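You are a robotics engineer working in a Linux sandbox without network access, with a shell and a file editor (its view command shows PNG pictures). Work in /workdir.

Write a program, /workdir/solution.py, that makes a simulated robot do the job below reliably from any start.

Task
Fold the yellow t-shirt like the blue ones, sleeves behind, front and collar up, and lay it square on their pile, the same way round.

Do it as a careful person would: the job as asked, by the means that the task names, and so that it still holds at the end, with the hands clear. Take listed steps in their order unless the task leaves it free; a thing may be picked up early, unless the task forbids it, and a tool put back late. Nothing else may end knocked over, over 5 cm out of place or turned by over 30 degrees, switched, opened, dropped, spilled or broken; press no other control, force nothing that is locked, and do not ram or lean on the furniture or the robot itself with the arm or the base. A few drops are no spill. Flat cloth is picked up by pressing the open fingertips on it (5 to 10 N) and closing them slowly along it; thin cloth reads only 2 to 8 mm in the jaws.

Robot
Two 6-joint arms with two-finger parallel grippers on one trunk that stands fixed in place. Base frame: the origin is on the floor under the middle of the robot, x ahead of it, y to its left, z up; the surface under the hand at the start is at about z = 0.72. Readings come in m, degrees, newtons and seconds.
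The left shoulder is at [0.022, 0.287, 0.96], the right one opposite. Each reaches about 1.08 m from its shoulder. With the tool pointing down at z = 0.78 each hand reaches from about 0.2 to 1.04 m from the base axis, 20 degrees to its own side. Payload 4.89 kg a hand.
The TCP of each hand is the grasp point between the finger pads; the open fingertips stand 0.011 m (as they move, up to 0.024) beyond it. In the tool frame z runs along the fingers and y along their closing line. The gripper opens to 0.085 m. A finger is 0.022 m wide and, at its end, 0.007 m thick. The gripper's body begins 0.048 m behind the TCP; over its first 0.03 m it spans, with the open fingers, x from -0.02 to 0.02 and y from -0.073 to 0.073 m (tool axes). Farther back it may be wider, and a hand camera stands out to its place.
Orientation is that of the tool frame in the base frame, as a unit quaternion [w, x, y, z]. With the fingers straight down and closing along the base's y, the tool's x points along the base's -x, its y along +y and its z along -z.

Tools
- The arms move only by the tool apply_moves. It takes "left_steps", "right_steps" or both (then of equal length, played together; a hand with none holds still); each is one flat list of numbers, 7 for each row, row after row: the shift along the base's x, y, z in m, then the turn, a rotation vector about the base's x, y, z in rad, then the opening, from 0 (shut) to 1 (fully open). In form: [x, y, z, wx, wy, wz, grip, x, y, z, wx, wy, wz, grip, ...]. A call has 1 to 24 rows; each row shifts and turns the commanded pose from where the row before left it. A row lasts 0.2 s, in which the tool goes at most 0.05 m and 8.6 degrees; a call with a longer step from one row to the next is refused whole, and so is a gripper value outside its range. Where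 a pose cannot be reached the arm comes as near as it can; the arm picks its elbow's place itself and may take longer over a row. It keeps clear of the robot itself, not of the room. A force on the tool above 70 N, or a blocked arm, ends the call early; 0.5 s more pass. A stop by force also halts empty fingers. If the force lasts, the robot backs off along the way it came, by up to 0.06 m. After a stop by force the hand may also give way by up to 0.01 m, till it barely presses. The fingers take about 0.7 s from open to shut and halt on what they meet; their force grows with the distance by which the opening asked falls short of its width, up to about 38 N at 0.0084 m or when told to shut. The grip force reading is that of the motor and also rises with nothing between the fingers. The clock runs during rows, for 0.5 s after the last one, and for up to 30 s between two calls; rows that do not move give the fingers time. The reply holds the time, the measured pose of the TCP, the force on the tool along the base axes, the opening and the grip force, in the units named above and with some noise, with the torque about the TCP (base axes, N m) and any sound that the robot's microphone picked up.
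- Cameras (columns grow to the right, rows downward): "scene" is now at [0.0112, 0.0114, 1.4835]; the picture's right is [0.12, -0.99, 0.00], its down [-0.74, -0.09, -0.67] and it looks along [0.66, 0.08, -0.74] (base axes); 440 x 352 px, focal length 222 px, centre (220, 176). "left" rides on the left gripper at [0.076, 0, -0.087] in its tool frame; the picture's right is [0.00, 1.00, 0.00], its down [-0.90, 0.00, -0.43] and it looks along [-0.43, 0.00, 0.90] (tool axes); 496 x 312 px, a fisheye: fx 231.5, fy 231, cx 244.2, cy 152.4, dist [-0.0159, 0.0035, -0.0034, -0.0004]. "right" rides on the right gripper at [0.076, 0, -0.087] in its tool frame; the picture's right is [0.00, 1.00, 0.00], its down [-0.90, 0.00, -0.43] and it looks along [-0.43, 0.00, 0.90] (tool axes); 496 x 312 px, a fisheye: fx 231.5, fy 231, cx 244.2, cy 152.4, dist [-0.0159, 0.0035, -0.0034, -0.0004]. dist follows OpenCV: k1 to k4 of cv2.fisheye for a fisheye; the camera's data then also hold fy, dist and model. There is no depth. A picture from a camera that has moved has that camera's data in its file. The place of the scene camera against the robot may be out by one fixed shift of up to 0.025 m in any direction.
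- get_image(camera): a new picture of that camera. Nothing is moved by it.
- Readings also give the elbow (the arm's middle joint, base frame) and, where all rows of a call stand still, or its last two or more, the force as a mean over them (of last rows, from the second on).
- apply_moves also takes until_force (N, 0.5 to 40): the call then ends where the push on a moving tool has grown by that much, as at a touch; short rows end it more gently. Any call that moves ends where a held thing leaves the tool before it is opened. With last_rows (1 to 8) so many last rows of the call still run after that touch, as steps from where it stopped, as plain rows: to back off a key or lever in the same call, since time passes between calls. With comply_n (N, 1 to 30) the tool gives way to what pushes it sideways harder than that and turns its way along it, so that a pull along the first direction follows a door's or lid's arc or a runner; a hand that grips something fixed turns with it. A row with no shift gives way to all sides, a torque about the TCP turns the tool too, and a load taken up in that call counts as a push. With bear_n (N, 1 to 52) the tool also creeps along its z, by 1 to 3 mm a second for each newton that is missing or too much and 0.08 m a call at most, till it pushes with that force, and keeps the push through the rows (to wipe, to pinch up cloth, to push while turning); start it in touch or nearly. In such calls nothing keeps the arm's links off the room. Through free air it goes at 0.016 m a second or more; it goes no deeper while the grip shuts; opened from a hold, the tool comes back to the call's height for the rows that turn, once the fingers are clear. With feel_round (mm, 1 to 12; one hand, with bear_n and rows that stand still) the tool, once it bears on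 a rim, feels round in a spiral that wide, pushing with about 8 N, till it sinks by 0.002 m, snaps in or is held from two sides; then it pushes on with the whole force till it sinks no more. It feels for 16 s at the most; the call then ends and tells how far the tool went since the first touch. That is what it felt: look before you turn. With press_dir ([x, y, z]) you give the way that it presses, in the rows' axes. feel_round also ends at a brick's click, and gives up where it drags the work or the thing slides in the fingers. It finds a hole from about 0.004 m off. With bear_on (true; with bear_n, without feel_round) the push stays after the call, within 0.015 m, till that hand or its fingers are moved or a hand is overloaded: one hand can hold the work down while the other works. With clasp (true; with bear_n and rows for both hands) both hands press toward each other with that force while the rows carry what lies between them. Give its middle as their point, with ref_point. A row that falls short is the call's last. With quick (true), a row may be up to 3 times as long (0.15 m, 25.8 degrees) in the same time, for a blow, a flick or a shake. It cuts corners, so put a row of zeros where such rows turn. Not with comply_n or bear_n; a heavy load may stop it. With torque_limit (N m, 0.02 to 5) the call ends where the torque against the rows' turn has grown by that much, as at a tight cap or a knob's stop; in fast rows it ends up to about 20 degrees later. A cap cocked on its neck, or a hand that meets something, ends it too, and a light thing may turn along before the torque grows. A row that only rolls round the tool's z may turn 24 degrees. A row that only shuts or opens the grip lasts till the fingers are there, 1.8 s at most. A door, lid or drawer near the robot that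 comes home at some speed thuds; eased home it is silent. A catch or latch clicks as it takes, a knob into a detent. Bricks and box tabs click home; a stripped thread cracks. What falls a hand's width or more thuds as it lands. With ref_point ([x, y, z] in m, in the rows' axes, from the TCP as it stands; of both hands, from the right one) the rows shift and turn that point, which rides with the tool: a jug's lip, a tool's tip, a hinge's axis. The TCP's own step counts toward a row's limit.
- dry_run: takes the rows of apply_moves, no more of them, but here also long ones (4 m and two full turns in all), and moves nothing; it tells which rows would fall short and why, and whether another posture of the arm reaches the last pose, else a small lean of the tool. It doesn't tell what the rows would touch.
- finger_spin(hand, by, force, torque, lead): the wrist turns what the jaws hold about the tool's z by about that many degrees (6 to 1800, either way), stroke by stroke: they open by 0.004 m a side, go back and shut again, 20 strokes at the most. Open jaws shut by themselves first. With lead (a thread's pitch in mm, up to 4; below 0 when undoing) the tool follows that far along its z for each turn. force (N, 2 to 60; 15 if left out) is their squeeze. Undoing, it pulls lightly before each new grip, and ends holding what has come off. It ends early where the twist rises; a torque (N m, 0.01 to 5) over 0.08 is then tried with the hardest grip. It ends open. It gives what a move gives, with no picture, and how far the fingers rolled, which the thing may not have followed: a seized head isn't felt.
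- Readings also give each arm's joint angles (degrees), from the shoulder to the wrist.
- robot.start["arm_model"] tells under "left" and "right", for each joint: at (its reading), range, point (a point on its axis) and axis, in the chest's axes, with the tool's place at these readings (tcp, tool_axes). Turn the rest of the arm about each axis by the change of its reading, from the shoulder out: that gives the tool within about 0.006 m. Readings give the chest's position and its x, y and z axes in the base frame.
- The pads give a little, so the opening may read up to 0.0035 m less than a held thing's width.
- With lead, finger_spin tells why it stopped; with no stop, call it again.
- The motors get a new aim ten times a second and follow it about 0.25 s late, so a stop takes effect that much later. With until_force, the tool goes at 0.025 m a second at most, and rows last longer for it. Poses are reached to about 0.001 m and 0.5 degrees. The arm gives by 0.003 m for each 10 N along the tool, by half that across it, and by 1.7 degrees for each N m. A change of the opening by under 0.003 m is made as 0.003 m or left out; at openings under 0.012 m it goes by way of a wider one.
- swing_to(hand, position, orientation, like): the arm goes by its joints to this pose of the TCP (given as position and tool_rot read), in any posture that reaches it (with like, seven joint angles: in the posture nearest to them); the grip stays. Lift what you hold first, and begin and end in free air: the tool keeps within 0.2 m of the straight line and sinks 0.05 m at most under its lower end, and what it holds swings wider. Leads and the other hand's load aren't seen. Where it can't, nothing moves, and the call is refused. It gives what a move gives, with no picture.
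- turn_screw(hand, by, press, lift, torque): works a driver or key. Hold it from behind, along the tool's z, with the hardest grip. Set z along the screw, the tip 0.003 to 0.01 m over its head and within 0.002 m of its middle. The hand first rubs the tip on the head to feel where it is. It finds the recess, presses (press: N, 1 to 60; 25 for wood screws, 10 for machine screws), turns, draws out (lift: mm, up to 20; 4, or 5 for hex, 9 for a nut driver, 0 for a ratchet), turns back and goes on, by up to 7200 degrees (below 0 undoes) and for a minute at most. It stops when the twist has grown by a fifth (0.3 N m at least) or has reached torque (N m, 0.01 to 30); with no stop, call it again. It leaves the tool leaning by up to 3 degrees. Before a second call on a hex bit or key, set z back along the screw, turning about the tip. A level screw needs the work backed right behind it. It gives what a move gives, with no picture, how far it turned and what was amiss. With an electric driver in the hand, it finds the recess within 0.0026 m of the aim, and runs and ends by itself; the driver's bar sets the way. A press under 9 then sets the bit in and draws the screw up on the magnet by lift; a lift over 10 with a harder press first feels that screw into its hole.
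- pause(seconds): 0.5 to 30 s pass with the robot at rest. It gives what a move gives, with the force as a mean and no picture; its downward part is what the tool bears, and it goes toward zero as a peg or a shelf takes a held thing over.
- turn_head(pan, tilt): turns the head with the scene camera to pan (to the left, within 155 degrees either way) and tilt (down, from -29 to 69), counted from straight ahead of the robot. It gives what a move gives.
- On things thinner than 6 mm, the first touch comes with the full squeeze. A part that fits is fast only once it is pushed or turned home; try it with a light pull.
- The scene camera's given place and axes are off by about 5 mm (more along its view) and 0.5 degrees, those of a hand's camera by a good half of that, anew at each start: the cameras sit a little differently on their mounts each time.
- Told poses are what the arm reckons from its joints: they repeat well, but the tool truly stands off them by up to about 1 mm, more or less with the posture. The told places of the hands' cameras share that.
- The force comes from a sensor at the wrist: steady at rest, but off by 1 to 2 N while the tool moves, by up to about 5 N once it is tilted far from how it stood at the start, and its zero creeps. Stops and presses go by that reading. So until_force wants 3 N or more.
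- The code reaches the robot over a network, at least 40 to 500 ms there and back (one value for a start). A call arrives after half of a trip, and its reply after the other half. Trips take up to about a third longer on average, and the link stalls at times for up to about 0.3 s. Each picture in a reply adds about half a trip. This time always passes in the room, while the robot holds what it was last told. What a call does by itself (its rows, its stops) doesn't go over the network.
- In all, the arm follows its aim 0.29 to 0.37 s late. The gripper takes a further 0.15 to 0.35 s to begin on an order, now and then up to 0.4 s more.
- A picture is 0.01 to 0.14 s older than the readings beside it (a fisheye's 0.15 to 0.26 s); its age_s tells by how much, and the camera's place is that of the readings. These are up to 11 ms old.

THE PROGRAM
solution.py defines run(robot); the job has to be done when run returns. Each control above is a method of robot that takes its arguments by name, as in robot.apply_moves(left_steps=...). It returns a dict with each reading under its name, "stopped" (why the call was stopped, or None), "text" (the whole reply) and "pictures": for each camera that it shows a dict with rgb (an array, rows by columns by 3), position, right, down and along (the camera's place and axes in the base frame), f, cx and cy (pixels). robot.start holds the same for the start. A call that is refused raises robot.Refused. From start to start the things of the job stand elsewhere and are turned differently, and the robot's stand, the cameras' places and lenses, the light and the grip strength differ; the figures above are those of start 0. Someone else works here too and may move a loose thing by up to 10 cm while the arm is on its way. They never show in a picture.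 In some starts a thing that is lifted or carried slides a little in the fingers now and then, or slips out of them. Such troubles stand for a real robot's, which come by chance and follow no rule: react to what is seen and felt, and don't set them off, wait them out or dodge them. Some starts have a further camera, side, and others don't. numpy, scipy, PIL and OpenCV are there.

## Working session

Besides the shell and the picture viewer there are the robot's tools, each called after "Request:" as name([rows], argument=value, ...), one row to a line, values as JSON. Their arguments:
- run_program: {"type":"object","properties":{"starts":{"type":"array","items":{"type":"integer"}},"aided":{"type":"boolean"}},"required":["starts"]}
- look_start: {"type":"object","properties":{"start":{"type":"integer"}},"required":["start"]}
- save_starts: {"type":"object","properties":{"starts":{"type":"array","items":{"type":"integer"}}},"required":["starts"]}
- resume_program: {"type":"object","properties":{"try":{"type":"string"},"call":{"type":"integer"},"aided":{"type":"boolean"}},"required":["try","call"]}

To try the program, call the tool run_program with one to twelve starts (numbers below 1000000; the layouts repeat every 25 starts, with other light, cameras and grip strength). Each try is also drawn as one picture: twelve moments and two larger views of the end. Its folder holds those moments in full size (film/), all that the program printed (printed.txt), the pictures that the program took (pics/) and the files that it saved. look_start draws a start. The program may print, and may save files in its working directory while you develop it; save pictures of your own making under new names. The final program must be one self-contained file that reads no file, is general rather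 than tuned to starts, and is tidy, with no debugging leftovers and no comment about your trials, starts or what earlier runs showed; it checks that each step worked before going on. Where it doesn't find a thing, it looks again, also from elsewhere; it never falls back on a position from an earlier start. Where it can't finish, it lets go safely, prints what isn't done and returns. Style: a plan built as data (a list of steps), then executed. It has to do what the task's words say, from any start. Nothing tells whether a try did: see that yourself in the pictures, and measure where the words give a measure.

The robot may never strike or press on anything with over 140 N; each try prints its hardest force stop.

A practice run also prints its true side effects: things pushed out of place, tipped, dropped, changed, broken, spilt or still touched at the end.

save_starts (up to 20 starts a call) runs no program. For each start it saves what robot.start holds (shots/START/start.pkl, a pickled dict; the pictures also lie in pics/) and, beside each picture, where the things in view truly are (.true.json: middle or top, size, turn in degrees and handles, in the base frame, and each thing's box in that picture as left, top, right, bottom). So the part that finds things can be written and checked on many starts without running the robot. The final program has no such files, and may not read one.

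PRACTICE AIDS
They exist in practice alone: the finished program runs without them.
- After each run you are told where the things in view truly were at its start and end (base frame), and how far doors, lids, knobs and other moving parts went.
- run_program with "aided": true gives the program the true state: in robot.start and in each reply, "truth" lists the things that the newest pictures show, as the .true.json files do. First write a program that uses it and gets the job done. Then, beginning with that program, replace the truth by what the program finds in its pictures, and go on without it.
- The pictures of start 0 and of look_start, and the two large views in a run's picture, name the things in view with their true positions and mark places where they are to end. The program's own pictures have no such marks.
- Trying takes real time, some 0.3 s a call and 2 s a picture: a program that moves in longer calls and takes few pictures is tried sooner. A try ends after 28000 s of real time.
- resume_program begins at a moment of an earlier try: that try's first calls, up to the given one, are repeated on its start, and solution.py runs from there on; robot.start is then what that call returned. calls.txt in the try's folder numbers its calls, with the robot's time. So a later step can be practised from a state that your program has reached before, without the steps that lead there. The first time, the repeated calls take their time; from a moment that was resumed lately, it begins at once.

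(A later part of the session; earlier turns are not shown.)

```bash
cd /workdir && cat src/d_skills.py src/e_plans.py
```

```text
# ---------------------------------------------------------------- handling cloth

@dataclass
class Grip:
    """A pinch at an edge: one finger stands `bite` inside it, the other comes in from `outside` of it.

    The fingers lean inward by `rake`; the cloth is up to `top` high; the hand is going to turn by `turn`."""
    edge: np.ndarray
    inward: np.ndarray
    bite: float = 0.03
    rake: float = 0.07
    top: float = 0.015
    outside: float = 0.012
    turn: float = 0.0
    force: float = 4.5

    @property
    def spot(self):
        return self.edge + self.bite * self.inward


def pinch_effort(hand, edge, inward):
    """Far out the fingers must lean, which is bad where they then point out of the cloth."""
    return effort(hand, edge) + 5 * over(lean_needed(hand, edge), 0) * over(-dot(outward(hand, edge), inward), 0)


def pair_up(grips):
    """Give one of two grips to each hand."""
    options = [dict(zip(HANDS, order)) for order in (grips, grips[::-1])]
    return min(options, key=lambda option: pair_effort({hand: grip.edge for hand, grip in option.items()}))


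def touching(xy, height, yaw, tilt, opening):
    """The pose whose lowest fingertip edge is at this height, with the fingertips round `xy`."""
    along, aside = abs(tilt @ left_of(heading(yaw))), abs(tilt @ heading(yaw))
    lift = opening / 2 * np.sin(along) + 0.011 * np.sin(aside)
    return Pose(at(xy, height + lift) + tips_short(opening) * finger_axis(tilt), yaw, tilt, opening)


class Pinch:
    """The poses by which a hand takes a grip, closing as nearly across the edge as its reach allows."""

    def __init__(self, hand, grip, splay):
        turn, extra, aside = (values.ravel() for values in np.meshgrid(
            np.radians(np.arange(-90, 91, 10)), np.arange(0, 0.45, 0.05), np.linspace(-0.72, 0.72, 49)))
        closing = heading(bearing(grip.inward) + turn)
        tilts = (grip.rake * np.cos(turn) + extra)[:, None] * closing + aside[:, None] * left_of(closing)
        short = sum(strain(hand, at(xy, 0.01), tilts) for xy in (grip.edge, grip.spot))
        crowding = over(norm(splay), tilts @ unit(splay))
        best = (turn ** 2 + 3 * extra ** 2 + aside ** 2 + 1000 * short + 30 * crowding).argmin()
        if short[best] > 0.005:
            raise Setback(f"the cloth is out of the {hand} hand's reach")
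        squareness = np.cos(turn[best])
        self.tilt, self.width = tilts[best], max(grip.bite + grip.outside * squareness, 0.024)
        self.yaw = easy_yaw(hand, grip.edge, closing[best], grip.turn)
        depth = (grip.bite - grip.outside) / 2 * squareness ** 2 + 0.55 * grip.bite * (1 - squareness ** 2)
        self.start = grip.edge + depth * grip.inward
        self.travel = self.width / 2 * squareness * closing[best]

    def pose(self, height, share_open=1.0):
        return touching(self.start + (1 - share_open) * self.travel, height, self.yaw, self.tilt, share_open * self.width)


@dataclass
class Lay:
    """Cloth that hangs `hang` long is let down while the hands go `run` along `way`, their middle ending at `end`.

    `offsets` puts each holding hand to the left of that way."""
    end: np.ndarray
    way: np.ndarray
    run: float
    hang: float
    offsets: dict
    splay: float = 0.0
    cost: float = 0.0

    def spots(self, before_end=0.0):
        return {hand: self.end - before_end * self.way + offset * left_of(self.way) for hand, offset in self.offsets.items()}


class Cell:
    """The robot at its table: looking, pinching, folding over, laying down and sliding."""

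    def __init__(self, robot):
        self.robot, self.arms = robot, Arms(robot)
        self.table = self.pile = self.sheet = None
        self.pending = []

    # ---- moving about and looking

    def travel(self, goals, after=()):
        """Go through the air; hands that have just let go draw back first."""
        before, self.pending = self.pending, []
        self.arms.travel(goals, before, after)

    def shoot(self, *cameras):
        return [View(self.robot.get_image(camera=camera)["pictures"][camera], camera, self.arms.reading)
                for camera in cameras]

    @staticmethod
    def viewpoint(hand, target, height, aside):
        """A pose with the target in the free part of the hand's picture, `aside` to the hand's own side of it."""
        way = outward(hand, target)
        for lean in np.radians([-8, -3, -14, 2, -20, 7, 12, 17, 22, 27, 32, 38, 45]):
            pose = Pose(np.zeros(3), float(bearing(way)), lean * way, FULL_OPEN)
            eye = target - height * np.tan(lean + 0.26) * way + SIDE[hand] * aside * left_of(way)
            pose.position = at(eye, height) - pose.rotation().apply([0.076, 0, -0.087 - SHUT_TIPS])
            if radius(hand, pose.position) > 0.33 and strain(hand, pose.position, pose.tilt) == 0:
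                return pose
        return None

    def look(self, target, hands, height, aside=0.0):
        """Views of a place on the table from these hands; an empty hand that does not look gives way."""
        idle = {hand: resting_pose(hand, target) for hand in HANDS if self.is_free(hand)}
        for aside in np.arange(aside + 0.1 * (len(hands) - 1), 0.45, 0.03):
            looking = {hand: pose for hand in hands if (pose := self.viewpoint(hand, target, height, aside))}
            if gap_along({hand: [pose] for hand, pose in {**self.arms.pose, **idle, **looking}.items()}) > 0.04:
                break
        self.travel({**idle, **looking}, after=[{hand: {} for hand in idle}] * 2)
        return self.shoot(*looking)

    def is_free(self, hand):
        return self.arms.pose[hand].opening > 0 or any(hand in point for point in self.pending)

    def see(self, target, hands=HANDS, height=0.48, level=0.004):
        """Map the shirt, which is expected at the target, looking again at what is hidden of it."""
        views = self.look(target, hands, height)
        self.sheet = Sheet(views, target, self.table, level)
        for _ in range(2):
            if len(self.sheet.hidden) < 8 or not all(map(self.is_free, HANDS)):
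                break
            spot = self.sheet.hidden[norm(self.sheet.hidden - self.sheet.centre).argmax()]
            views += self.look(spot, [self.best_hand(spot)], height)
            self.sheet = Sheet(views, self.sheet.centre, self.table, level)
        return self.sheet

    def room(self, xy):
        """The distance to the table's edge or the pile."""
        return np.minimum(self.table.margin(xy), self.pile.distance(xy) - 0.025)

    @staticmethod
    def best_hand(*spots):
        return min(HANDS, key=lambda hand: sum(effort(hand, xy) + 0.5 * abs(radius(hand, xy) - 0.62) for xy in spots))

    # ---- pinching and letting go

    def pinch(self, grips, splay=0.0):
        """Press the open fingertips on the cloth and close them along it; a hand that misses tries once more."""
        spots = {hand: grips[hand].edge if hand in grips else self.arms.pose[hand].position[:2] for hand in HANDS}
        if len(grips) == 2 or not all(map(self.is_free, HANDS)):
            splay = max(splay, splay_needed(spots, 0.03))
            if splay == 1:
                raise Setback("the arms are in each other's way")
        for _ in range(2):
            self.squeeze({hand: Pinch(hand, grip, splay * unit(spots[OTHER[hand]] - spots[hand]))
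                          for hand, grip in grips.items()}, grips)
            grips = {hand: replace(grip, bite=grip.bite + 0.012, outside=0.015, force=6.0)
                     for hand, grip in grips.items() if not self.arms.holds(hand)}
            if not grips:
                return
            self.let_go(grips)
        raise Setback("the fingers caught no cloth")

    def squeeze(self, pinches, grips):
        arms = self.arms
        tops = {hand: grip.top + self.pile.height * (self.pile.distance(grip.spot) < 0.03) for hand, grip in grips.items()}
        goals = {OTHER[hand]: resting_pose(OTHER[hand], grip.edge) for hand, grip in grips.items()
                 if self.is_free(OTHER[hand])}
        goals.update({hand: pinch.pose(tops[hand] + 0.06) for hand, pinch in pinches.items()})
        self.travel(goals, after=[{}, {**{hand: vars(pinch.pose(tops[hand])) for hand, pinch in pinches.items()}, "step": 0.032}])
        levels = {}
        for hand, pinch in pinches.items():
            arms.move({hand: vars(pinch.pose(-0.005))}, step=0.02, until_force=grips[hand].force)
            levels[hand] = arms.position(hand)[2] - pinch.pose(0.0).position[2] - 0.00045 * grips[hand].force
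        arms.move(*({hand: vars(pinch.pose(levels[hand], share)) for hand, pinch in pinches.items()}
                    for share in (0.8, 0.6, 0.4, 0.3, 0.0)))
        if any(arms.reading[hand + "_opening"] > 0.016 for hand in pinches):
            arms.reading = self.robot.pause(seconds=0.5)

    def let_go(self, hands, ways=None):
        """Open these hands and draw them up, wiping the held edge flat along `ways`; done with the next travel."""
        def drawn(shift, lift):
            return {hand: dict(position=self.arms.pose[hand].position + [*(shift * ways[hand] if ways else (0, 0)), lift])
                    for hand in hands}
        self.pending = [{hand: dict(opening=0.03) for hand in hands}] * 2 + [
            {**drawn(0.035, 0.004), "step": 0.036}, {**drawn(0.045, 0.075), "step": 0.04}]

    def check_hold(self, hands):
        if not all(map(self.arms.holds, hands)):
            raise Setback("the cloth slipped out of the fingers")

    def release_all(self):
        """Lower whatever is held to the table, let go of it and lift the hands."""
        arms = self.arms
        if not self.pending:
            high = {hand: dict(position=at(arms.pose[hand].position[:2], 0.08)) for hand in HANDS
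                    if arms.holds(hand) and arms.pose[hand].position[2] > TABLE_Z + 0.09}
            if high:
                arms.move(high)
            self.let_go([hand for hand in HANDS if arms.pose[hand].opening == 0 or arms.pose[hand].position[2] < TABLE_Z + 0.15])
        before, self.pending = self.pending, []
        if any(hand in before[0] for hand in HANDS):
            arms.move(*before)

    # ---- folding over

    def fold_over(self, targets, peak, height):
        """Carry the held edge on an arc to the targets and leave it there, `height` over the table."""
        begin = {hand: self.arms.pose[hand] for hand in targets}
        ways = {hand: unit(targets[hand] - begin[hand].position[:2]) for hand in targets}
        count = max(5, int(max(norm(targets[hand] - begin[hand].position[:2]) for hand in targets) / 0.03))

        def on_arc(hand, share):
            pose, way = begin[hand], ways[hand]
            xy = pose.position[:2] + (0.25 * (1 - np.cos(np.pi * share)) + 0.5 * share) * (targets[hand] - pose.position[:2])
            return dict(position=at(xy, max(peak, 0.02) * np.sin(np.pi * share) + height * share + 0.005 * (1 - share)),
                        tilt=pose.tilt - share * (pose.tilt @ way + 0.38) * way)

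        self.arms.move(*({hand: on_arc(hand, (i + 1) / count) for hand in targets} for i in range(count)))
        self.check_hold(targets)
        self.let_go(targets, ways)

    # ---- laying down what hangs from the hands

    def plan_lay(self, offsets, hang, breadth, wish, near):
        """The best lay for cloth that spreads `breadth` to each side; `wish` adds its own cost for ends and ways."""
        spots = Grid(np.array([0.6, 0.0]), 0.9, 0.025).xy
        usable = self.table.margin(spots) > 0.03
        for hand, offset in offsets.items():
            usable &= radius(hand, spots) < 1.04 + abs(offset)
        ways = heading(np.radians(np.arange(0, 360, 6)))
        ends, ways = np.repeat(spots[usable], len(ways), 0), np.tile(ways, (usable.sum(), 1))

        def hands_cost(lay, back, height):
            spots = lay.spots(back)
            return pair_effort(spots, height) if len(spots) == 2 else sum(effort(*item, height) for item in spots.items())

        cost = hands_cost(Lay(ends, ways, hang, hang, offsets), 0.0, 0.0)
        half = max(map(abs, offsets.values())) + 0.02
        for along in np.linspace(0, 1, 4):
            for side in (-1, 1):
                width = half + min(1.0, 1.5 * along) * (breadth - half)
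                room = self.room(ends - along * hang * ways + side * width * left_of(ways))
                cost += 12 * over(0.02, room) + 0.5 * over(0.07, room)
        keep = cost < cost.min() + 2.5
        ends, ways = ends[keep], ways[keep]
        cost = cost[keep] + wish(ends, ways) + 0.3 * norm(ends - hang / 2 * ways - near)
        runs = hang * np.array([1.12, 1.0, 0.88])
        costs = np.array([cost + 8 * (runs[0] - run) + 0.3 * hands_cost(Lay(ends, ways, run, hang, offsets), run, hang + 0.04)
                          for run in runs])
        for index in np.argsort(costs, None)[:300]:
            i, j = np.unravel_index(index, costs.shape)
            lay = Lay(ends[j], ways[j], runs[i], hang, offsets, cost=costs[i, j])
            if len(offsets) == 2:
                lay.splay = max(splay_needed(lay.spots(), 0.02), splay_needed(lay.spots(lay.run), hang + 0.04))
            if lay.splay < 1:
                return lay
        raise Setback("there is no room to lay the shirt down")

    def turn_for(self, lay, spots):
        """How far hands that hold at these spots turn on their way to a lay."""
        if len(spots) == 2:
            before, after = (wrap(bearing(pair["left"] - pair["right"]) - np.pi / 2) for pair in (spots, lay.spots()))
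            return after - before
        hand, = spots
        liked = mid_yaw(hand, lay.spots(lay.run / 2)[hand])
        return liked + wrap(bearing(lay.way) + np.pi / 2 - liked, np.pi) - self.arms.pose[hand].yaw

    def hoist(self, lay):
        """Lift the held cloth clear of the table and carry it to where the lay begins."""
        begin = {hand: self.arms.pose[hand] for hand in lay.offsets}
        spots, goals = {hand: pose.position[:2] for hand, pose in begin.items()}, lay.spots(lay.run)
        middle, goal = (np.mean(list(points.values()), 0) for points in (spots, goals))
        turn, top = self.turn_for(lay, spots), lay.hang + 0.04
        splay = max(lay.splay, min(splay_needed(spots, 0.03), 0.36)) if len(spots) == 2 else 0.0

        def holding(centre, height, share):
            point = {}
            for hand, pose in begin.items():
                arm = spots[hand] - middle
                out = heading(bearing(arm) + share * turn)
                span = (1 - share) * norm(arm) + share * abs(lay.offsets[hand])
                point[hand] = dict(position=at(centre + span * out, height), yaw=pose.yaw + share * turn,
                                   tilt=-(splay + share * (lay.splay - splay)) * out)
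            return point

        rise = middle + 0.7 * (self.sheet.centre - middle)
        while norm(rise - goal) > 0.02 and any(effort(hand, rise + spots[hand] - middle, top) > 0.7 for hand in spots):
            rise = rise + 0.1 * (goal - rise)
        self.arms.move(holding(rise, 0.85 * top, 0.0),
                       *(holding(rise + share * (goal - rise), top, share) for share in (0.25, 0.5, 0.75, 1.0)))

    def pull_taut(self, lay):
        """Draw the hands apart till the cloth between them pulls."""
        arms = self.arms
        away = {hand: np.sign(offset) * np.append(left_of(lay.way), 0) for hand, offset in lay.offsets.items()}
        arms.move({hand: dict(position=arms.position(hand) + 0.05 * away[hand]) for hand in HANDS}, step=0.005, until_force=3.5)
        half = norm(arms.position("left") - arms.position("right")) / 2 - 0.005
        return replace(lay, offsets={hand: np.sign(offset) * half for hand, offset in lay.offsets.items()})

    def shake(self):
        tops = {hand: self.arms.pose[hand].position for hand in HANDS}
        self.arms.move(*({hand: dict(position=top + [0, 0, lift]) for hand, top in tops.items()}
                         for lift in (0.1, 0, 0.1, 0, 0)), step=0.13)

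    def lay_down(self, lay, low=0.012):
        """Let the cloth down from its lower end on, with the fingers trailing."""
        def holding(back, height, trail):
            return {hand: dict(position=at(xy, height),
                               tilt=-trail * lay.way - lay.splay * np.sign(lay.offsets[hand]) * left_of(lay.way))
                    for hand, xy in lay.spots(back).items()}
        self.arms.move(holding(lay.run, min(lay.run, lay.hang), 0.0),
                       holding(over(lay.run, lay.hang) + 0.03, low + 0.025, 0.3),
                       {**holding(0.0, low, 0.35), "step": 0.025}, step=0.02 + 0.055 * lay.hang)

    # ---- sliding a folded shirt

    def slide(self, hand, spot, stops):
        """Press lightly on the shirt at a spot and take that spot through the stops, each a (place, turn)."""
        arms, width, (end, turn) = self.arms, 0.075, stops[-1]
        yaw = easy_yaw(hand, end, left_of(outward(hand, end)), -turn) - turn

        def resting(xy, height, turn):
            facing = heading(yaw + turn)
            cosine = facing @ outward(hand, xy)
            lean = over(lean_needed(hand, xy, 0.01) * 1.1, 0) * np.sign(cosine) / max(abs(cosine), 0.8)
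            return touching(xy, height, yaw + turn, lean * facing, width)

        self.travel({hand: resting(spot, 0.09, 0.0), OTHER[hand]: resting_pose(OTHER[hand], spot)},
                    after=[{}, {hand: vars(resting(spot, 0.026, 0.0)), "step": 0.033}])
        if not arms.move({hand: vars(resting(spot, -0.003, 0.0))}, step=0.02, until_force=3.0):
            raise Setback("the fingers did not find the folded shirt")
        level = arms.position(hand)[2] - resting(spot, 0.0, 0.0).position[2]
        waypoints = []
        for (a, first), (b, last) in zip([(spot, 0.0), *stops], stops):
            count = int(max(norm(b - a) / 0.028, abs(last - first) / 0.12)) + 1
            waypoints += [{hand: vars(resting(a + share * (b - a), level, first + share * (last - first)))}
                          for share in np.arange(1, count + 1) / count]
        arms.move(*waypoints)
        self.pending = [{hand: dict(position=arms.pose[hand].position + [0, 0, 0.075])}]


# ---------------------------------------------------------------- judging the shirt

def face_up(match):
    return match.strokes["front neck"] > 0.3


def side_reach(sheet, shirt, side, y):
    """How far the cloth reaches to one side of the shirt's middle line."""
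    return sheet.extent(shirt.place(0, y), side * left_of(shirt.ahead))


def shoulders_free(sheet, yoke):
    """Whether both shoulder seams lie on the outline, with the sleeves joining on."""
    return yoke.score > 0.6 and sheet.area > 0.055 and all(
        yoke.strokes["shoulder", side] > 0.45 and norm(sheet.outline - yoke.place(side * SHOULDER[0], SHOULDER[1])).min() < 0.014
        for side in (1, -1))


def flat_shirt(sheet, yoke, tail):
    """The shirt's frame if it lies spread out and smooth, else None."""
    top, hem = yoke.place(*NECK), tail.place(*HEM)
    ahead = unit(top - hem)
    shirt = Frame(top + NECK[1] * ahead, ahead)
    panel = shirt.place(*np.meshgrid(np.linspace(-0.1, 0.1, 40), np.linspace(0.1, 0.39, 60)))
    spread = (tail.score > 0.5 and abs(norm(shirt.origin - hem) - LENGTH) < 0.022
              and min(ahead @ yoke.ahead, ahead @ tail.ahead) > 0.985 and sheet.creases(panel) < 0.04)
    for side in (1, -1):
        spread = (spread and max(side_reach(sheet, shirt, side, y) for y in (0.1, 0.12, 0.14, 0.16)) > 0.212
                  and min(side_reach(sheet, shirt, side, y) for y in (0.22, 0.28, 0.34, 0.4)) > HALF_WIDTH - 0.022)
    return shirt if spread else None


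def faults(sheet, packet, pile):
    """What keeps a folded shirt from looking like those on the pile."""
    collar = Tracer(sheet).find(NECKLINE, NECK, packet.ahead, slack=0.15)
    x, y = packet.local(collar.place(*NECK))
    top = packet.place(*np.meshgrid(np.linspace(-0.07, 0.07, 30), np.linspace(-0.02, 0.09, 24)))
    tests = {"its size is off": max(abs(packet.width - pile.width - 0.008), abs(packet.length - pile.length - 0.008)) > 0.023,
             "something sticks out": packet.distance(sheet.outline).max() > 0.015,
             "it is not square": sheet.area < 0.88 * packet.width * packet.length,
             "its top is creased": sheet.creases(top) > 0.08,
             "its collar does not show in the middle": not face_up(collar) or abs(x) > 0.02 or y > -0.06}
    return [fault for fault, found in tests.items() if found]


# ---------------------------------------------------------------- the way onto the pile

CORNER_BITE, TOW_LENGTH = 0.045, 0.16


def plan_approach(cell, packet, hand, side):
    """Where the folded shirt has to lie to be drawn onto the pile by this corner of its fold: frame and cost.

    Best is straight behind the pile's opposite corner; where that is out of reach it starts from further round."""
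    goal = replace(packet, origin=cell.pile.origin, ahead=cell.pile.ahead)
    diagonal = goal.fold_corner(side) - goal.origin
    swing, gap, veer = (values.ravel() for values in np.meshgrid(
        np.radians(np.arange(-100, 101, 5)), np.arange(0.05, 0.2, 0.015), np.radians(np.arange(-60, 61, 5))))
    tip = goal.origin - diagonal - gap[:, None] * heading(bearing(diagonal) + swing)
    course = heading(bearing(diagonal) + veer)
    start = replace(packet, origin=tip - norm(diagonal) * course, ahead=heading(bearing(goal.ahead) + veer))
    lean = over(lean_needed(hand, tip), 0)
    knuckle = tip + 0.02 * course - 0.2 * over(lean, 0.1)[:, None] * outward(hand, tip)
    cost = (2 * veer ** 2 + 40 * (gap * np.sin(swing)) ** 2 + 2 * gap + pinch_effort(hand, tip, -course) + 4 * lean ** 2
            + effort(hand, tip - 0.08 * course) + 40 * over(0.03, cell.pile.distance(knuckle)))
    for x in (-0.5, 0, 0.5):
        for y in (-0.5, 0, 0.5):
            cost += 30 * over(0.0, cell.room(start.place(x * packet.width, y * packet.length)))
    best = cost.argmin()
    return replace(start, origin=start.origin[best], ahead=start.ahead[best]), cost[best]


def plan_slide(cell, hand, packet, start):
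    """The spot to press, the stops on its way and their cost: turn while clear of the pile, then go straight."""
    inset = np.clip(radius(hand, start.origin) - 0.9, 0, 0.06)
    pressed = start.local(start.origin - inset * outward(hand, start.origin))
    spot, end = packet.place(*pressed), start.place(*pressed)
    via = Grid(packet.origin, 0.6, 0.03).xy.reshape(-1, 2)
    cost = norm(via - packet.origin) + norm(via - start.origin) + 0.5 * over(0.3, norm(via - packet.origin)) * 0.2
    for share in np.linspace(0.2, 1, 5):
        turning, going = packet.origin + share * (via - packet.origin), start.origin + share * (via - start.origin)
        cost += 20 * (over(0.165, cell.pile.distance(turning)) + over(0.1, cell.table.margin(turning))
                      + over(radius(hand, turning), 0.88) + over(0.38, np.minimum(radius(hand, turning), radius(hand, going))))
        for x, y in ((-1, -1), (-1, 0), (-1, 1), (0, -1), (0, 1), (1, -1), (1, 0), (1, 1)):
            rim = going + start.place(x * packet.width / 2, y * packet.length / 2) - start.origin
            cost += 20 * (over(0.015, cell.pile.distance(rim)) + over(-0.03, cell.table.margin(rim)))
    turn = wrap(bearing(start.ahead) - bearing(packet.ahead))
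    return spot, [(via[cost.argmin()] + end - start.origin, turn), (end, turn)], cost.min()


def plan_tow(hand, begin, first, end, last):
    """The path for a held corner after which the shirt, trailing like a cart, has turned from one bearing to another."""
    lead, tail, steer_in, steer_out = (values.reshape(-1, 1) for values in np.meshgrid(
        *[[0.04, 0.08, 0.13, 0.19]] * 2, np.radians(np.arange(-50, 51, 10)), np.radians(np.arange(-40, 41, 2.5))))
    s = np.linspace(0, 1, 30)[:, None]
    paths = ((1 - s) ** 3 * begin + 3 * s * (1 - s) ** 2 * (begin + lead[..., None] * heading(first + steer_in))
             + 3 * s ** 2 * (1 - s) * (end - tail[..., None] * heading(last + steer_out)) + s ** 3 * end)
    steps = np.diff(paths, axis=1)
    lengths, ways, courses = norm(steps), bearing(steps), np.full(paths.shape[:2], first)
    for i in range(len(s) - 1):
        courses[:, i + 1] = courses[:, i] + np.sin(ways[:, i] - courses[:, i]) * lengths[:, i] / TOW_LENGTH
    steering = wrap(ways - courses[:, :-1])
    best = (0.3 * lengths.sum(1) + ((steering ** 2 + 4 * steering ** 4) * lengths).sum(1)
            + 60 * wrap(courses[:, -1] - last) ** 2 + 20 * over(radius(hand, paths).max(1), 1.0)).argmin()
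    run = np.concatenate([[0], np.cumsum(lengths[best])])
    stations = np.linspace(0, run[-1], int(run[-1] / 0.025) + 2)
    path = np.stack([np.interp(stations, run, values) for values in paths[best].T], -1)
    return stations, path, np.interp(stations, run, courses[best])
```

```bash
cd /workdir && cat src/f_job.py src/z_run.py; cat dev/hooks.py dev/mk.sh dev/after.sh; cat dev/mock.py dev/lib.py
```

```text
# ---------------------------------------------------------------- the job

class Job(Cell):
    """The steps of the job. Each one looks at what it has done, and raises a Setback if that will not do."""

    def __init__(self, robot):
        super().__init__(robot)
        self.shirt = self.packet = self.hand = self.lead_side = None

    # ---- finding things

    def scan(self, find, views=()):
        """Find something in the given views, or else by turning the head about."""
        views, found = list(views), None
        for pan in (None, 0, -45, 45, -90, 90):
            if pan is not None:
                self.arms.reading = self.robot.turn_head(pan=pan, tilt=45)
                views += self.shoot("scene")
            found = find(views) if views else None
            if found is not None:
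                break
        return found, views

    def survey(self):
        """Find the shirt, the table and the pile."""
        first = [] if self.sheet else [View(self.robot.start["pictures"][camera], camera, self.robot.start)
                                       for camera in ("scene", *HANDS)]
        heap, views = self.scan(find_yellow, first)
        if heap is None:
            raise Setback("the yellow shirt is nowhere to be seen")
        close = self.look(heap, HANDS, 0.52)
        if self.table is None:
            self.table, views = self.scan(lambda views: find_table(views, heap), views + close)
        if self.table is None:
            raise Setback("the table's edges are not to be seen")
        self.sheet = Sheet(close, heap, self.table, 0.015)
        if self.pile is None:
            self.find_pile(views)

    def find_pile(self, views=()):
        spot, _ = self.scan(lambda views: find_blue(views, self.table), views)
        for height in (0.38, 0.48) if spot is not None else ():
            hand = self.best_hand(spot)
            views = [view for aside in (-0.11, 0.0) for view in self.look(spot, [hand], height, aside)]
            if len(views) == 2 and (pile := measure_pile(views[1], spot, pile_height(views, spot), self.table)):
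                self.pile = pile
                return
        raise Setback("the pile of blue shirts is not to be seen")

    def refind_shirt(self):
        try:
            self.see(self.sheet.centre)
        except Setback:
            self.survey()

    # ---- spreading the shirt out

    def spread_out(self):
        """Handle the shirt till it lies flat and face down, where both hands can fold it."""
        flap_tried = False
        for _ in range(8):
            tracer = Tracer(self.sheet)
            yoke = tracer.find(YOKE, NECK)
            free = shoulders_free(self.sheet, yoke)
            tail = tracer.find(TAIL, HEM, yoke.ahead if free else None)
            self.shirt = flat_shirt(self.sheet, yoke, tail) if free else None
            if self.shirt and not face_up(yoke) and self.folding_effort(self.shirt) < 3.2:
                return
            flapped = tail.score > 0.6 and yoke.score > 0.55 and yoke.ahead @ tail.ahead < -0.9
            if free and self.lay_by_shoulders(yoke):
                continue
            if flapped and not flap_tried:
                flap_tried = True
                if self.lay_by_shoulders(yoke, bite=0.032, outside=-0.004, rake=0.0, force=3.0):
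                    continue
            if not (tail.score > 0.6 and not free and self.lay_by_hem(tail)):
                self.lay_by_far_tips()
        raise Setback("the shirt would not lie flat")

    def folding_effort(self, shirt):
        """How awkward it is to fold shirts that lie flat at these places."""
        cost, left = 0.0, left_of(shirt.ahead)
        for side in (1, -1):
            for x, y in ((0.05, 0.0), *SLEEVE[1:3], (HALF_WIDTH, 0.3), (HALF_WIDTH, LENGTH)):
                room = self.room(shirt.place(side * x, y))
                cost += 12 * over(0.01, room) + 0.5 * over(0.06, room)
            for x, y in ((0.235, 0.14), (HALF_WIDTH, 0.385)):
                cost += np.minimum(*(pinch_effort(hand, shirt.place(side * x, y), -side * left) for hand in HANDS))
        options = []
        for side in (1, -1):
            hem, collar, fold = ({hand: shirt.place(side * SIDE[hand] * 0.068, y) for hand in HANDS} for y in (LENGTH, 0.02, 0.21))
            options.append(pair_effort(hem) + 0.5 * pair_effort(collar) + pair_effort(fold, 0.1) + 0.5 * sum(
                pinch_effort(hand, spots[hand], shirt.ahead) for hand in HANDS for spots in (hem, fold)))
        return cost + np.minimum(*options)

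    def lay_out(self, grips, lay, shake=False):
        """Take both grips, hang the shirt from them, lay it down and look at it."""
        turn = self.turn_for(lay, {hand: grip.spot for hand, grip in grips.items()})
        self.pinch({hand: replace(grip, turn=turn) for hand, grip in grips.items()})
        self.hoist(lay)
        if shake and all(map(self.arms.holds, HANDS)):
            lay = self.pull_taut(lay)
            self.shake()
        self.lay_down(lay)
        self.let_go(HANDS, dict.fromkeys(HANDS, lay.way))
        self.see(lay.end - 0.45 * lay.hang * lay.way)

    def lay_by_shoulders(self, yoke, **style):
        """Hang the shirt from its shoulders and lay it face down; False if the hands cannot get at them."""
        grips = {side: Grip(yoke.place(side * SHOULDER[0], SHOULDER[1]), -yoke.ahead, **style) for side in (1, -1)}
        drop = SHOULDER[1] + grips[1].bite
        options = []
        for side in (1, -1):
            taken = {hand: grips[side * SIDE[hand]] for hand in HANDS}
            spots = {hand: grip.edge for hand, grip in taken.items()}
            if pair_effort(spots) < 1.6 and splay_needed(spots, 0.03) < 1:
                half = (SHOULDER[0] + 0.002) * side * (-1 if face_up(yoke) else 1)
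                lay = self.plan_lay({hand: half * SIDE[hand] for hand in HANDS}, LENGTH - drop, HALF_WIDTH,
                                    lambda ends, ways: self.folding_effort(Frame(ends + drop * ways, ways)), self.sheet.centre)
                options.append((lay.cost + pair_effort(spots), taken, lay))
        if options:
            self.lay_out(*min(options, key=lambda option: option[0])[1:])
        return bool(options)

    def plan_spread(self, span, hang, breadth):
        """A lay from two hands after which both can reach the lower end."""
        def wish(ends, ways):
            low = ends - 0.85 * hang * ways
            return sum(effort(hand, low + 0.08 * outward(hand, low)) for hand in HANDS)
        return min((self.plan_lay({hand: side * SIDE[hand] * span / 2 for hand in HANDS}, hang, breadth, wish, self.sheet.centre)
                    for side in (1, -1)), key=lambda lay: lay.cost)

    def lay_by_hem(self, tail):
        """Hang the shirt from the corners of its hem; False if the hands cannot get at them."""
        grips = pair_up([Grip(tail.place(side * HALF_WIDTH, LENGTH - 0.025), -side * left_of(tail.ahead)) for side in (1, -1)])
        if pair_effort({hand: grip.edge for hand, grip in grips.items()}) > 1.6:
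            return False
        self.lay_out(grips, self.plan_spread(2 * HALF_WIDTH - 0.07, LENGTH - 0.02, 0.21), shake=True)
        return True

    def far_tip(self, origin, hands):
        """The hand and the grip for the tip of the outline that is farthest from a point and within reach."""
        outline = self.sheet.outline
        worth = np.array([norm(outline - origin) - 0.02 * effort(hand, outline) - 0.005 * radius(hand, outline)
                          - 2 * over(0.0, self.room(outline)) for hand in hands])
        i, j = np.unravel_index(worth.argmax(), worth.shape)
        return hands[i], Grip(outline[j], self.sheet.inward(outline[j]), 0.035, top=0.02 if self.sheet.area > 0.036 else 0.04)

    def trail(self, origin, hang, wish):
        """Hang the shirt from its tip farthest from a point, and lay it out long."""
        hand, grip = self.far_tip(origin, HANDS)
        lay = self.plan_lay({hand: 0.0}, hang, 0.13, lambda ends, ways: wish(hand, ends, ends - hang * ways), self.sheet.centre)
        self.pinch({hand: grip})
        self.hoist(lay)
        self.lay_down(lay)
        self.check_hold([hand])
        return hand, lay

    def lay_by_far_tips(self):
        """What hangs lowest is a corner: find two corners that way, and spread the shirt between them."""
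        origin = self.sheet.centre
        if self.sheet.area < 0.07:
            hand, lay = self.trail(origin, 0.42, lambda hand, ends, lows: 2 * np.minimum(
                *(effort(either, lows + 0.05 * outward(either, lows)) for either in HANDS)))
            self.let_go([hand])
            origin = lay.end
            self.see(lay.end - 0.18 * lay.way, level=0.01)
        hand, lay = self.trail(origin, 0.47, lambda hand, ends, lows: 2 * pair_effort(
            {hand: ends, OTHER[hand]: lows + 0.06 * outward(OTHER[hand], lows)}))
        self.see(lay.end - 0.34 * lay.way, [OTHER[hand]], 0.42, 0.01)
        other, grip = self.far_tip(lay.end, [OTHER[hand]])
        self.pinch({other: grip})
        lay = self.plan_spread(norm(grip.spot - lay.end) - 0.01, 0.31, 0.2)
        self.hoist(lay)
        if all(map(self.arms.holds, HANDS)):
            lay = self.pull_taut(lay)
        self.lay_down(lay)
        self.let_go(HANDS)
        self.see(lay.end - 0.12 * lay.way)

    # ---- folding

    def see_in_place(self):
        """Look at the shirt, whose collar has to be where it was."""
        self.see(self.shirt.place(0, LENGTH / 2), level=0.006)
        collar = Tracer(self.sheet).find(NECKLINE, NECK, self.shirt.ahead, slack=0.15)
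        if norm(collar.place(*NECK) - self.shirt.place(*NECK)) > 0.025:
            raise Setback("the shirt has shifted")

    def fold_flap(self, side, y, reach, crease, bite, height):
        """Fold what reaches so far to one side over a crease along the shirt."""
        inward = -side * left_of(self.shirt.ahead)
        grip = Grip(self.shirt.place(side * side_reach(self.sheet, self.shirt, side, y), y), inward, bite)
        target = self.shirt.place(side * (2 * crease - reach + bite + 0.006), y + 0.008 * (y < 0.2))
        hand = min(HANDS, key=lambda hand: pinch_effort(hand, grip.edge, inward) + effort(hand, target)
                   + 0.3 * abs(radius(hand, grip.edge) - 0.62))
        self.pinch({hand: grip})
        self.fold_over({hand: target}, 0.55 * (reach - bite - crease), height)
        self.see_in_place()

    def fold_side(self, side, height):
        """Fold a sleeve and its side of the body onto the back."""
        crease = self.pile.width / 2 - 0.004
        self.fold_flap(side, 0.14, max(side_reach(self.sheet, self.shirt, side, 0.14), 0.222), crease, 0.026, height)
        if (reach := side_reach(self.sheet, self.shirt, side, 0.385)) > crease + 0.012:
            self.fold_flap(side, 0.385, reach, crease - 0.007, 0.02, 0.011)
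        edge = np.array([side_reach(self.sheet, self.shirt, side, y) for y in np.arange(0.06, 0.41, 0.02)])
        if np.abs(edge - crease).max() > 0.035:
            raise Setback("the side did not fold straight")

    def middle_at(self, ys):
        return np.median([side_reach(self.sheet, self.shirt, 1, y) - side_reach(self.sheet, self.shirt, -1, y) for y in ys]) / 2

    def end_grips(self, frame, middle, half, y, **style):
        """Two grips, `half` to each side of x = `middle`, on the cloth's end beyond `y`."""
        starts = [frame.place(middle + side * half, y) for side in (1, -1)]
        return pair_up([Grip(start - self.sheet.extent(start, -frame.ahead) * frame.ahead, frame.ahead, 0.035, **style)
                        for start in starts])

    def fold_hem(self):
        """Bring the hem up to the collar; turning the shirt over will draw it back a little."""
        shirt = self.shirt
        low, high = self.middle_at((0.36, 0.38, 0.4)), self.middle_at((0.06, 0.1, 0.14, 0.18))
        grips = self.end_grips(shirt, low, 0.066, 0.3, top=0.025)
        self.pinch(grips)
        targets = {}
        for hand in HANDS:
            x, y = shirt.local(self.arms.position(hand)[:2])
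            targets[hand] = shirt.place(x + high - low, 2 * (self.pile.length - 0.012) - y + 0.015)
        self.fold_over(targets, 0.14, 0.025)
        self.see_packet(shirt.place(high, 0.11), shirt.ahead, HANDS)
        if abs(self.packet.length - self.pile.length) > 0.045:
            raise Setback("the hem did not come up to the collar")

    def see_packet(self, target, ahead, hands, base=0.0):
        self.see(target, hands, 0.38 + base, 0.008 + base)
        self.packet = fit_box(self.sheet.grid, self.sheet.mask, ahead)

    def turn_over(self):
        """Hang the folded shirt from the corners of its fold and lay it front up."""
        packet, hand = self.packet, self.best_hand(self.pile.origin)
        half = max(packet.width / 2 - 0.022, 0.066)
        grips = self.end_grips(packet, 0.0, half, 0.0, rake=0.1, top=0.035)

        def wish(ends, ways):
            middle = ends - 0.08 * ways
            return (0.5 * np.abs(wrap(bearing(ways) - bearing(packet.ahead))) + 10 * over(radius(hand, middle), 0.84)
                    + 10 * over(0.18, self.pile.distance(middle)))

        lay = self.plan_lay({hand: (half + 0.002) * np.sign(packet.local(grip.edge)[0]) for hand, grip in grips.items()},
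                            0.2, 0.11, wish, packet.origin)
        turn = self.turn_for(lay, {hand: grip.spot for hand, grip in grips.items()})
        self.pinch({hand: replace(grip, turn=turn) for hand, grip in grips.items()}, lay.splay)
        self.hoist(lay)
        self.lay_down(lay, 0.025)
        self.check_hold(HANDS)
        self.let_go(HANDS, dict.fromkeys(HANDS, lay.way))
        self.see_packet(lay.end - 0.08 * lay.way, -lay.way, [hand])
        self.check_neat()

    def check_neat(self):
        if found := faults(self.sheet, self.packet, self.pile):
            raise Setback("the shirt is not folded neatly: " + ", ".join(found))

    # ---- onto the pile

    def check_pile(self):
        """Look at the pile again, since it may have been moved."""
        views = self.look(self.pile.origin, [self.best_hand(self.pile.origin)], 0.38)
        if views and (pile := measure_pile(views[0], self.pile.origin, self.pile.height, self.table)):
            self.pile = pile
        else:
            self.find_pile()

    def line_up(self):
        """Slide the folded shirt to where a straight pull on a corner of its fold takes it onto the pile."""
        self.check_pile()
        self.hand = hand = self.best_hand(self.pile.origin)
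        options = []
        for side in (1, -1):
            start, cost = plan_approach(self, self.packet, hand, side)
            options.append((cost + plan_slide(self, hand, self.packet, start)[2], side, start))
        _, self.lead_side, start = min(options, key=lambda option: option[0])
        for _ in range(3):
            self.slide(hand, *plan_slide(self, hand, self.packet, start)[:2])
            self.see_packet(start.origin, start.ahead, [hand])
            if norm(self.packet.origin - start.origin) < 0.025 and self.packet.ahead @ start.ahead > 0.97:
                return
        raise Setback("the folded shirt would not slide into line")

    def draw_onto_pile(self):
        """Lift the leading corner over the pile, so that the rest follows smoothly, and set it on the pile's corner."""
        hand, packet, pile = self.hand, self.packet, self.pile
        first = unit(packet.fold_corner(self.lead_side) - packet.origin)
        turn = wrap(bearing(pile.ahead) - bearing(packet.ahead))
        edge = packet.origin + self.sheet.extent(packet.origin, first, 0.012) * first
        self.pinch({hand: Grip(edge, -first, CORNER_BITE, rake=0.12, top=0.03, turn=turn)})
        held = self.arms.pose[hand]
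        end = pile.place(*packet.local(held.position[:2]))
        stations, path, courses = plan_tow(hand, held.position[:2], bearing(first), end, bearing(first) + turn)
        rise = np.minimum(stations / 0.1, 1)
        heights = 0.02 + rise * (pile.height + np.minimum(0.11, 0.016 + 1.7 * (stations[-1] - stations)) - 0.02)
        self.arms.move(*({hand: dict(position=at(path[i], heights[i]), yaw=held.yaw + courses[i] - courses[0],
                                     tilt=held.tilt + rise[i] * (-0.2 * heading(courses[i]) - held.tilt))}
                         for i in range(1, len(path))))
        self.check_hold([hand])
        self.let_go([hand], {hand: heading(courses[-1])})

    def check_stack(self):
        pile = self.pile
        self.see_packet(pile.origin, pile.ahead, [self.hand], pile.height)
        self.check_neat()
        corners = np.array([(-1, -1), (-1, 1), (1, 1), (1, -1)]) / 2
        offsets = pile.local(self.packet.place(*(corners * [self.packet.width, self.packet.length]).T))
        if np.abs(np.transpose(offsets) - corners * [pile.width, pile.length]).max() > 0.028:
            raise Setback("the shirt does not lie square on the pile")


@dataclass
class Step:
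    """`again_from` names the step to go back to after a setback."""
    name: str
    action: Callable
    arguments: tuple = ()
    again_from: str = "spread the shirt out"


PLAN = [
    Step("find the shirt and the pile", Job.survey, again_from="find the shirt and the pile"),
    Step("spread the shirt out", Job.spread_out),
    Step("fold the first sleeve behind", Job.fold_side, (1, 0.012)),
    Step("fold the second sleeve behind", Job.fold_side, (-1, 0.019)),
    Step("fold the hem up", Job.fold_hem),
    Step("turn the shirt front up", Job.turn_over),
    Step("line it up beside the pile", Job.line_up),
    Step("draw it onto the pile", Job.draw_onto_pile),
    Step("see that it lies square", Job.check_stack),
]
MOST_SETBACKS = 6


def run(robot):
    job, names = Job(robot), [step.name for step in PLAN]
    index, setbacks = 0, 0
    while index < len(PLAN):
        step = PLAN[index]
        try:
            step.action(job, *step.arguments)
            index += 1
        except Setback as setback:
            print(f"Could not {step.name}: {setback}.")
            job.release_all()
            setbacks += 1
            if setbacks > MOST_SETBACKS:
                print("Not done: " + "; ".join(names[index:]) + ".")
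                return
            index = names.index(step.again_from)
            if index:
                job.refind_shirt()
    print("The yellow shirt lies folded on the pile.")

# ======== development hooks
import pickle, time, traceback
np.set_printoptions(precision=3, suppress=True, linewidth=200)
def log(*a):
    with open('log.txt','a') as f: print(*a,file=f)
class Spy:
    def __init__(s,robot):
        s._r=robot; s.start=robot.start; s.Refused=robot.Refused; s.truth={}; s.n=0; s.t=robot.start.get('t',0); s.keep(robot.start); s.t0=time.time()
    def keep(s,rep):
        for t in rep.get('truth') or []:
            s.truth[t['name'] if 'size' not in t else 'pile%.2f'%t['centre'][2]]=t
    def __getattr__(s,name):
        f=getattr(s._r,name)
        def call(**kw):
            rep=f(**kw); s.n+=1; s.keep(rep); s.t=rep.get('t',s.t)
            who='/'.join(x.name for x in traceback.extract_stack()[-6:-1] if x.name not in('play','move','run','call','<module>','press','wrapped'))[-44:]
            if name=='get_image': log(s.n,'pic',kw['camera'])
            else: log(s.n,f"{s.t:.1f}",who,*[f"{h[0]}{np.array(rep[h+'_position'])} F{np.array(rep[h+'_force'])} o{rep[h+'_opening']*1000:.1f}" for h in HANDS if h+'_steps' in kw],(rep.get('stopped') or '')[:90],*[l[:170] for l in rep['text'].split('\n') if not l.startswith(('t:','left_','right_','chest','head','stopped')) and 'joints allow' not in l])
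            return rep
        return call
    def shirt(s): return s.truth.get('yellow t-shirt')
SAVED=[0]
def save(cell,tag,views,**extra):
    SAVED[0]+=1; r=cell.robot
    log('SAVE',SAVED[0],tag,{k:v for k,v in (r.shirt() or {}).items() if k in('own_corners','lies_open','neck','top_z')})
    pickle.dump(dict(tag=tag,views=[(v.picture,v.camera,np.packbits(v.clear)) for v in views],truth=dict(r.truth),table=cell.table and vars(cell.table),pile=cell.pile and vars(cell.pile),reading={k:v for k,v in cell.arms.reading.items() if k not in('pictures','text')},n=r.n,**extra),open(f'v{SAVED[0]:02d}_{tag}.pkl','wb'))
#!/bin/bash
cd /workdir; cat src/[a-y]_*.py dev/hooks.py "$@" > solution.py; python3 -m py_compile solution.py
cd /workdir; r=$(ls -d runs/* | tail -1); date; echo $r; grep -v '^  ' $r/log.txt | grep -e PINCH -e carried -e '^hem' -e '^fold' -e '^\[' -e Setback -e 'short by' -e Error| sed 's/np.float64//g' | cut -c1-330; tail -1 $r/calls.txt
import sys,pickle,time,os,json
src=open('/workdir/solution.py').read(); exec(src)
LAY={7:(45,.433,.557,(.85,.165)),10:(45,.48,.752,(.89,.12)),12:(45,.48,.75,(.756,.297)),9:(-45,.48,.59,(.12,-.87)),11:(0,.583,.742,(.875,-.227)),21:(0,.58,.453,(.8,-.66)),3:(0,.58,.656,(.87,-.35)),2:(0,.383,.542,(.6,-.465)),0:(0,.48,.644,(.777,-.357))}
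TEE=np.array([(-.135,0),(.135,0),(.135,.23),(.18,.21),(.215,.29),(.14,.35),(.05,.37),(0,.355),(-.05,.37),(-.14,.35),(-.215,.29),(-.18,.21),(-.135,.23)])
class Mock:
    class Refused(Exception): pass
    def __init__(s,n):
        s.start=pickle.load(open(f'/workdir/shots/{n}/start.pkl','rb')); a,near,left,p=LAY[n]
        s.table=Table(heading(np.radians(a)),near,near+.75,left-1.4,left); s.pile=Pile(np.array(p),s.table.inward,.175,.215,.04)
        s.r={k:v for k,v in s.start.items() if k!='pictures'}; s.r['text']=''
        c=np.array(json.load(open(f'/workdir/shots/{n}/pics/000_scene.true.json'))['things'][0]['centre'][:2])
        s.poly=c+(TEE-[0,.18])*0.5; s.trace={h:[] for h in HANDS}; s.g=Grid(np.array([.6,0]),1.5,0.003)
    def R(s,h): w,x,y,z=s.r[h+'_tool_rot']; return Rotation.from_quat([x,y,z,w])
    def rep(s):
        oc=[[*s.poly[k],.722] for k in (0,1,10,4)]
        return dict(s.r,truth=[dict(name='yellow t-shirt',own_corners=oc,neck=[*s.poly[7],.722],lies_open=1)])
    def apply_moves(s,left_steps=None,right_steps=None,quick=False,until_force=None,bear_n=None,**kw):
        s.r['stopped']=None; steps={h:np.array(v).reshape(-1,7) for h,v in (('left',left_steps),('right',right_steps)) if v}
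        assert len({len(v) for v in steps.values()})==1 and len(next(iter(steps.values())))<=24
        for i in range(len(next(iter(steps.values())))):
            for h,rows in steps.items():
                r=rows[i]; assert norm(r[:3])<=(.15 if quick else .05) and np.degrees(norm(r[3:6]))<=(25.8 if quick else 8.6) and 0<=r[6]<=1
                p=np.array(s.r[h+'_position'])+r[:3]; R=Rotation.from_rotvec(r[3:6])*s.R(h); x,y,z,w=R.as_quat()
                L=stretch(h,p,R.apply([0,0,1]))
                if not 0.17<L<0.817: print('  REACH',h,p,L)
                if p[2]<0.735: print('  LOW',h,p)
                rel=wrap(bearing(-R.apply([1,0,0])[:2])-bearing(outward(h,p))-SIDE[h]*0.2)
                if abs(rel)>2.9: print('  J6',h,rel)
                was=s.r[h+'_opening']<0.01
                s.r[h+'_position']=list(p); s.r[h+'_tool_rot']=[w,x,y,z]; s.r[h+'_opening']=max(r[6]*.085,.003)
                if r[6]==0: s.trace[h].append(p)
            ps={h:Pose(np.array(s.r[h+'_position']),0,unit(s.R(h).apply([0,0,1])[:2])*np.arccos(min(1,-s.R(h).apply([0,0,1])[2])),0) for h in HANDS}
            if arm_gap(ps)<0.0: print('  GAP',round(arm_gap(ps),3),ps['left'].position,ps['right'].position)
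            s.r['t']+=0.2
        hs=[h for h in HANDS if s.r[h+'_opening']<0.01 and len(s.trace[h])>8 and s.r[h+'_position'][2]<0.77]
        if hs:
            e=np.mean([s.trace[h][-1] for h in hs],0)[:2]; w=unit(np.mean([s.trace[h][-7] for h in hs],0)[:2]-e)
            if norm(w)>.5: s.poly=e+TEE[:,1:]*w+TEE[:,:1]*left_of(w)*(1 if len(hs)==2 else .4)
        s.r['t']+=0.7; return s.rep()
    def turn_head(s,**kw): return s.rep()
    def pause(s,seconds): return s.rep()
    def get_image(s,camera):
        p=dict(s.start['pictures'][camera])
        if camera in HANDS:
            R=s.R(camera); p.update(position=np.array(s.r[camera+'_position'])+R.apply([.076,0,-.087]),right=R.apply([0,1,0]),down=R.apply([-.9036,0,-.4283]),along=R.apply([-.4283,0,.9036]))
        g=s.g; tex=np.zeros((g.size,g.size,3),'u1'); tex[:]=(170,160,140); tex[s.table.margin(g.xy)>0]=(150,150,152); tex[s.pile.distance(g.xy)<0]=(120,160,200)
        cv2.fillPoly(tex,[g.pixel(s.poly).astype(int)],(215,185,50))
        H,W=p['rgb'].shape[:2]; d=rays(p,*np.meshgrid(np.arange(W)*1.,np.arange(H)*1.)); t=(0.722-p['position'][2])/np.minimum(d[...,2],-1e-3)
        px=g.pixel(p['position'][:2]+d[...,:2]*t[...,None]).astype('f4'); p['rgb']=cv2.remap(tex,px[...,0],px[...,1],cv2.INTER_LINEAR,borderValue=(170,160,140))
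        return dict(s.rep(),pictures={camera:p})
os.makedirs('/tmp/mock',exist_ok=True); os.chdir('/tmp/mock')
for n in map(int,sys.argv[1:]):
    if os.path.exists('log.txt'): os.remove('log.txt')
    m=Mock(n); print('== start',n); run(m); print('t',round(m.r['t']))
import glob,pickle,sys,os
exec(''.join(open(f).read() for f in sorted(glob.glob('/workdir/src/[a-y]_*.py'))))
sys.path.insert(0,'/workdir/dev')
from mont import mont
np.set_printoptions(precision=3, suppress=True, linewidth=200)
def load(f):
    d=pickle.load(open(f,'rb')); vs=[]
    for p,c,cl in d['views']:
        v=View.__new__(View); v.picture,v.camera=p,c; H,W=p['rgb'].shape[:2]; v.clear=np.unpackbits(cl)[:H*W].reshape(H,W); vs.append(v)
    d['views']=vs; d['table']=d['table'] and Table(**d['table']); d['shirt']=d['truth'].get('yellow t-shirt')
    return d
def bgr(rgb): return np.ascontiguousarray(np.clip(rgb,0,255).astype('u1')[...,::-1])
def label(im,t,y=14): cv2.putText(im,t,(3,y),0,0.5,(0,0,255),1); return im
def short(f): return f.replace('runs/','').replace('start','s').replace('.pkl','').replace('/workdir/','')
```

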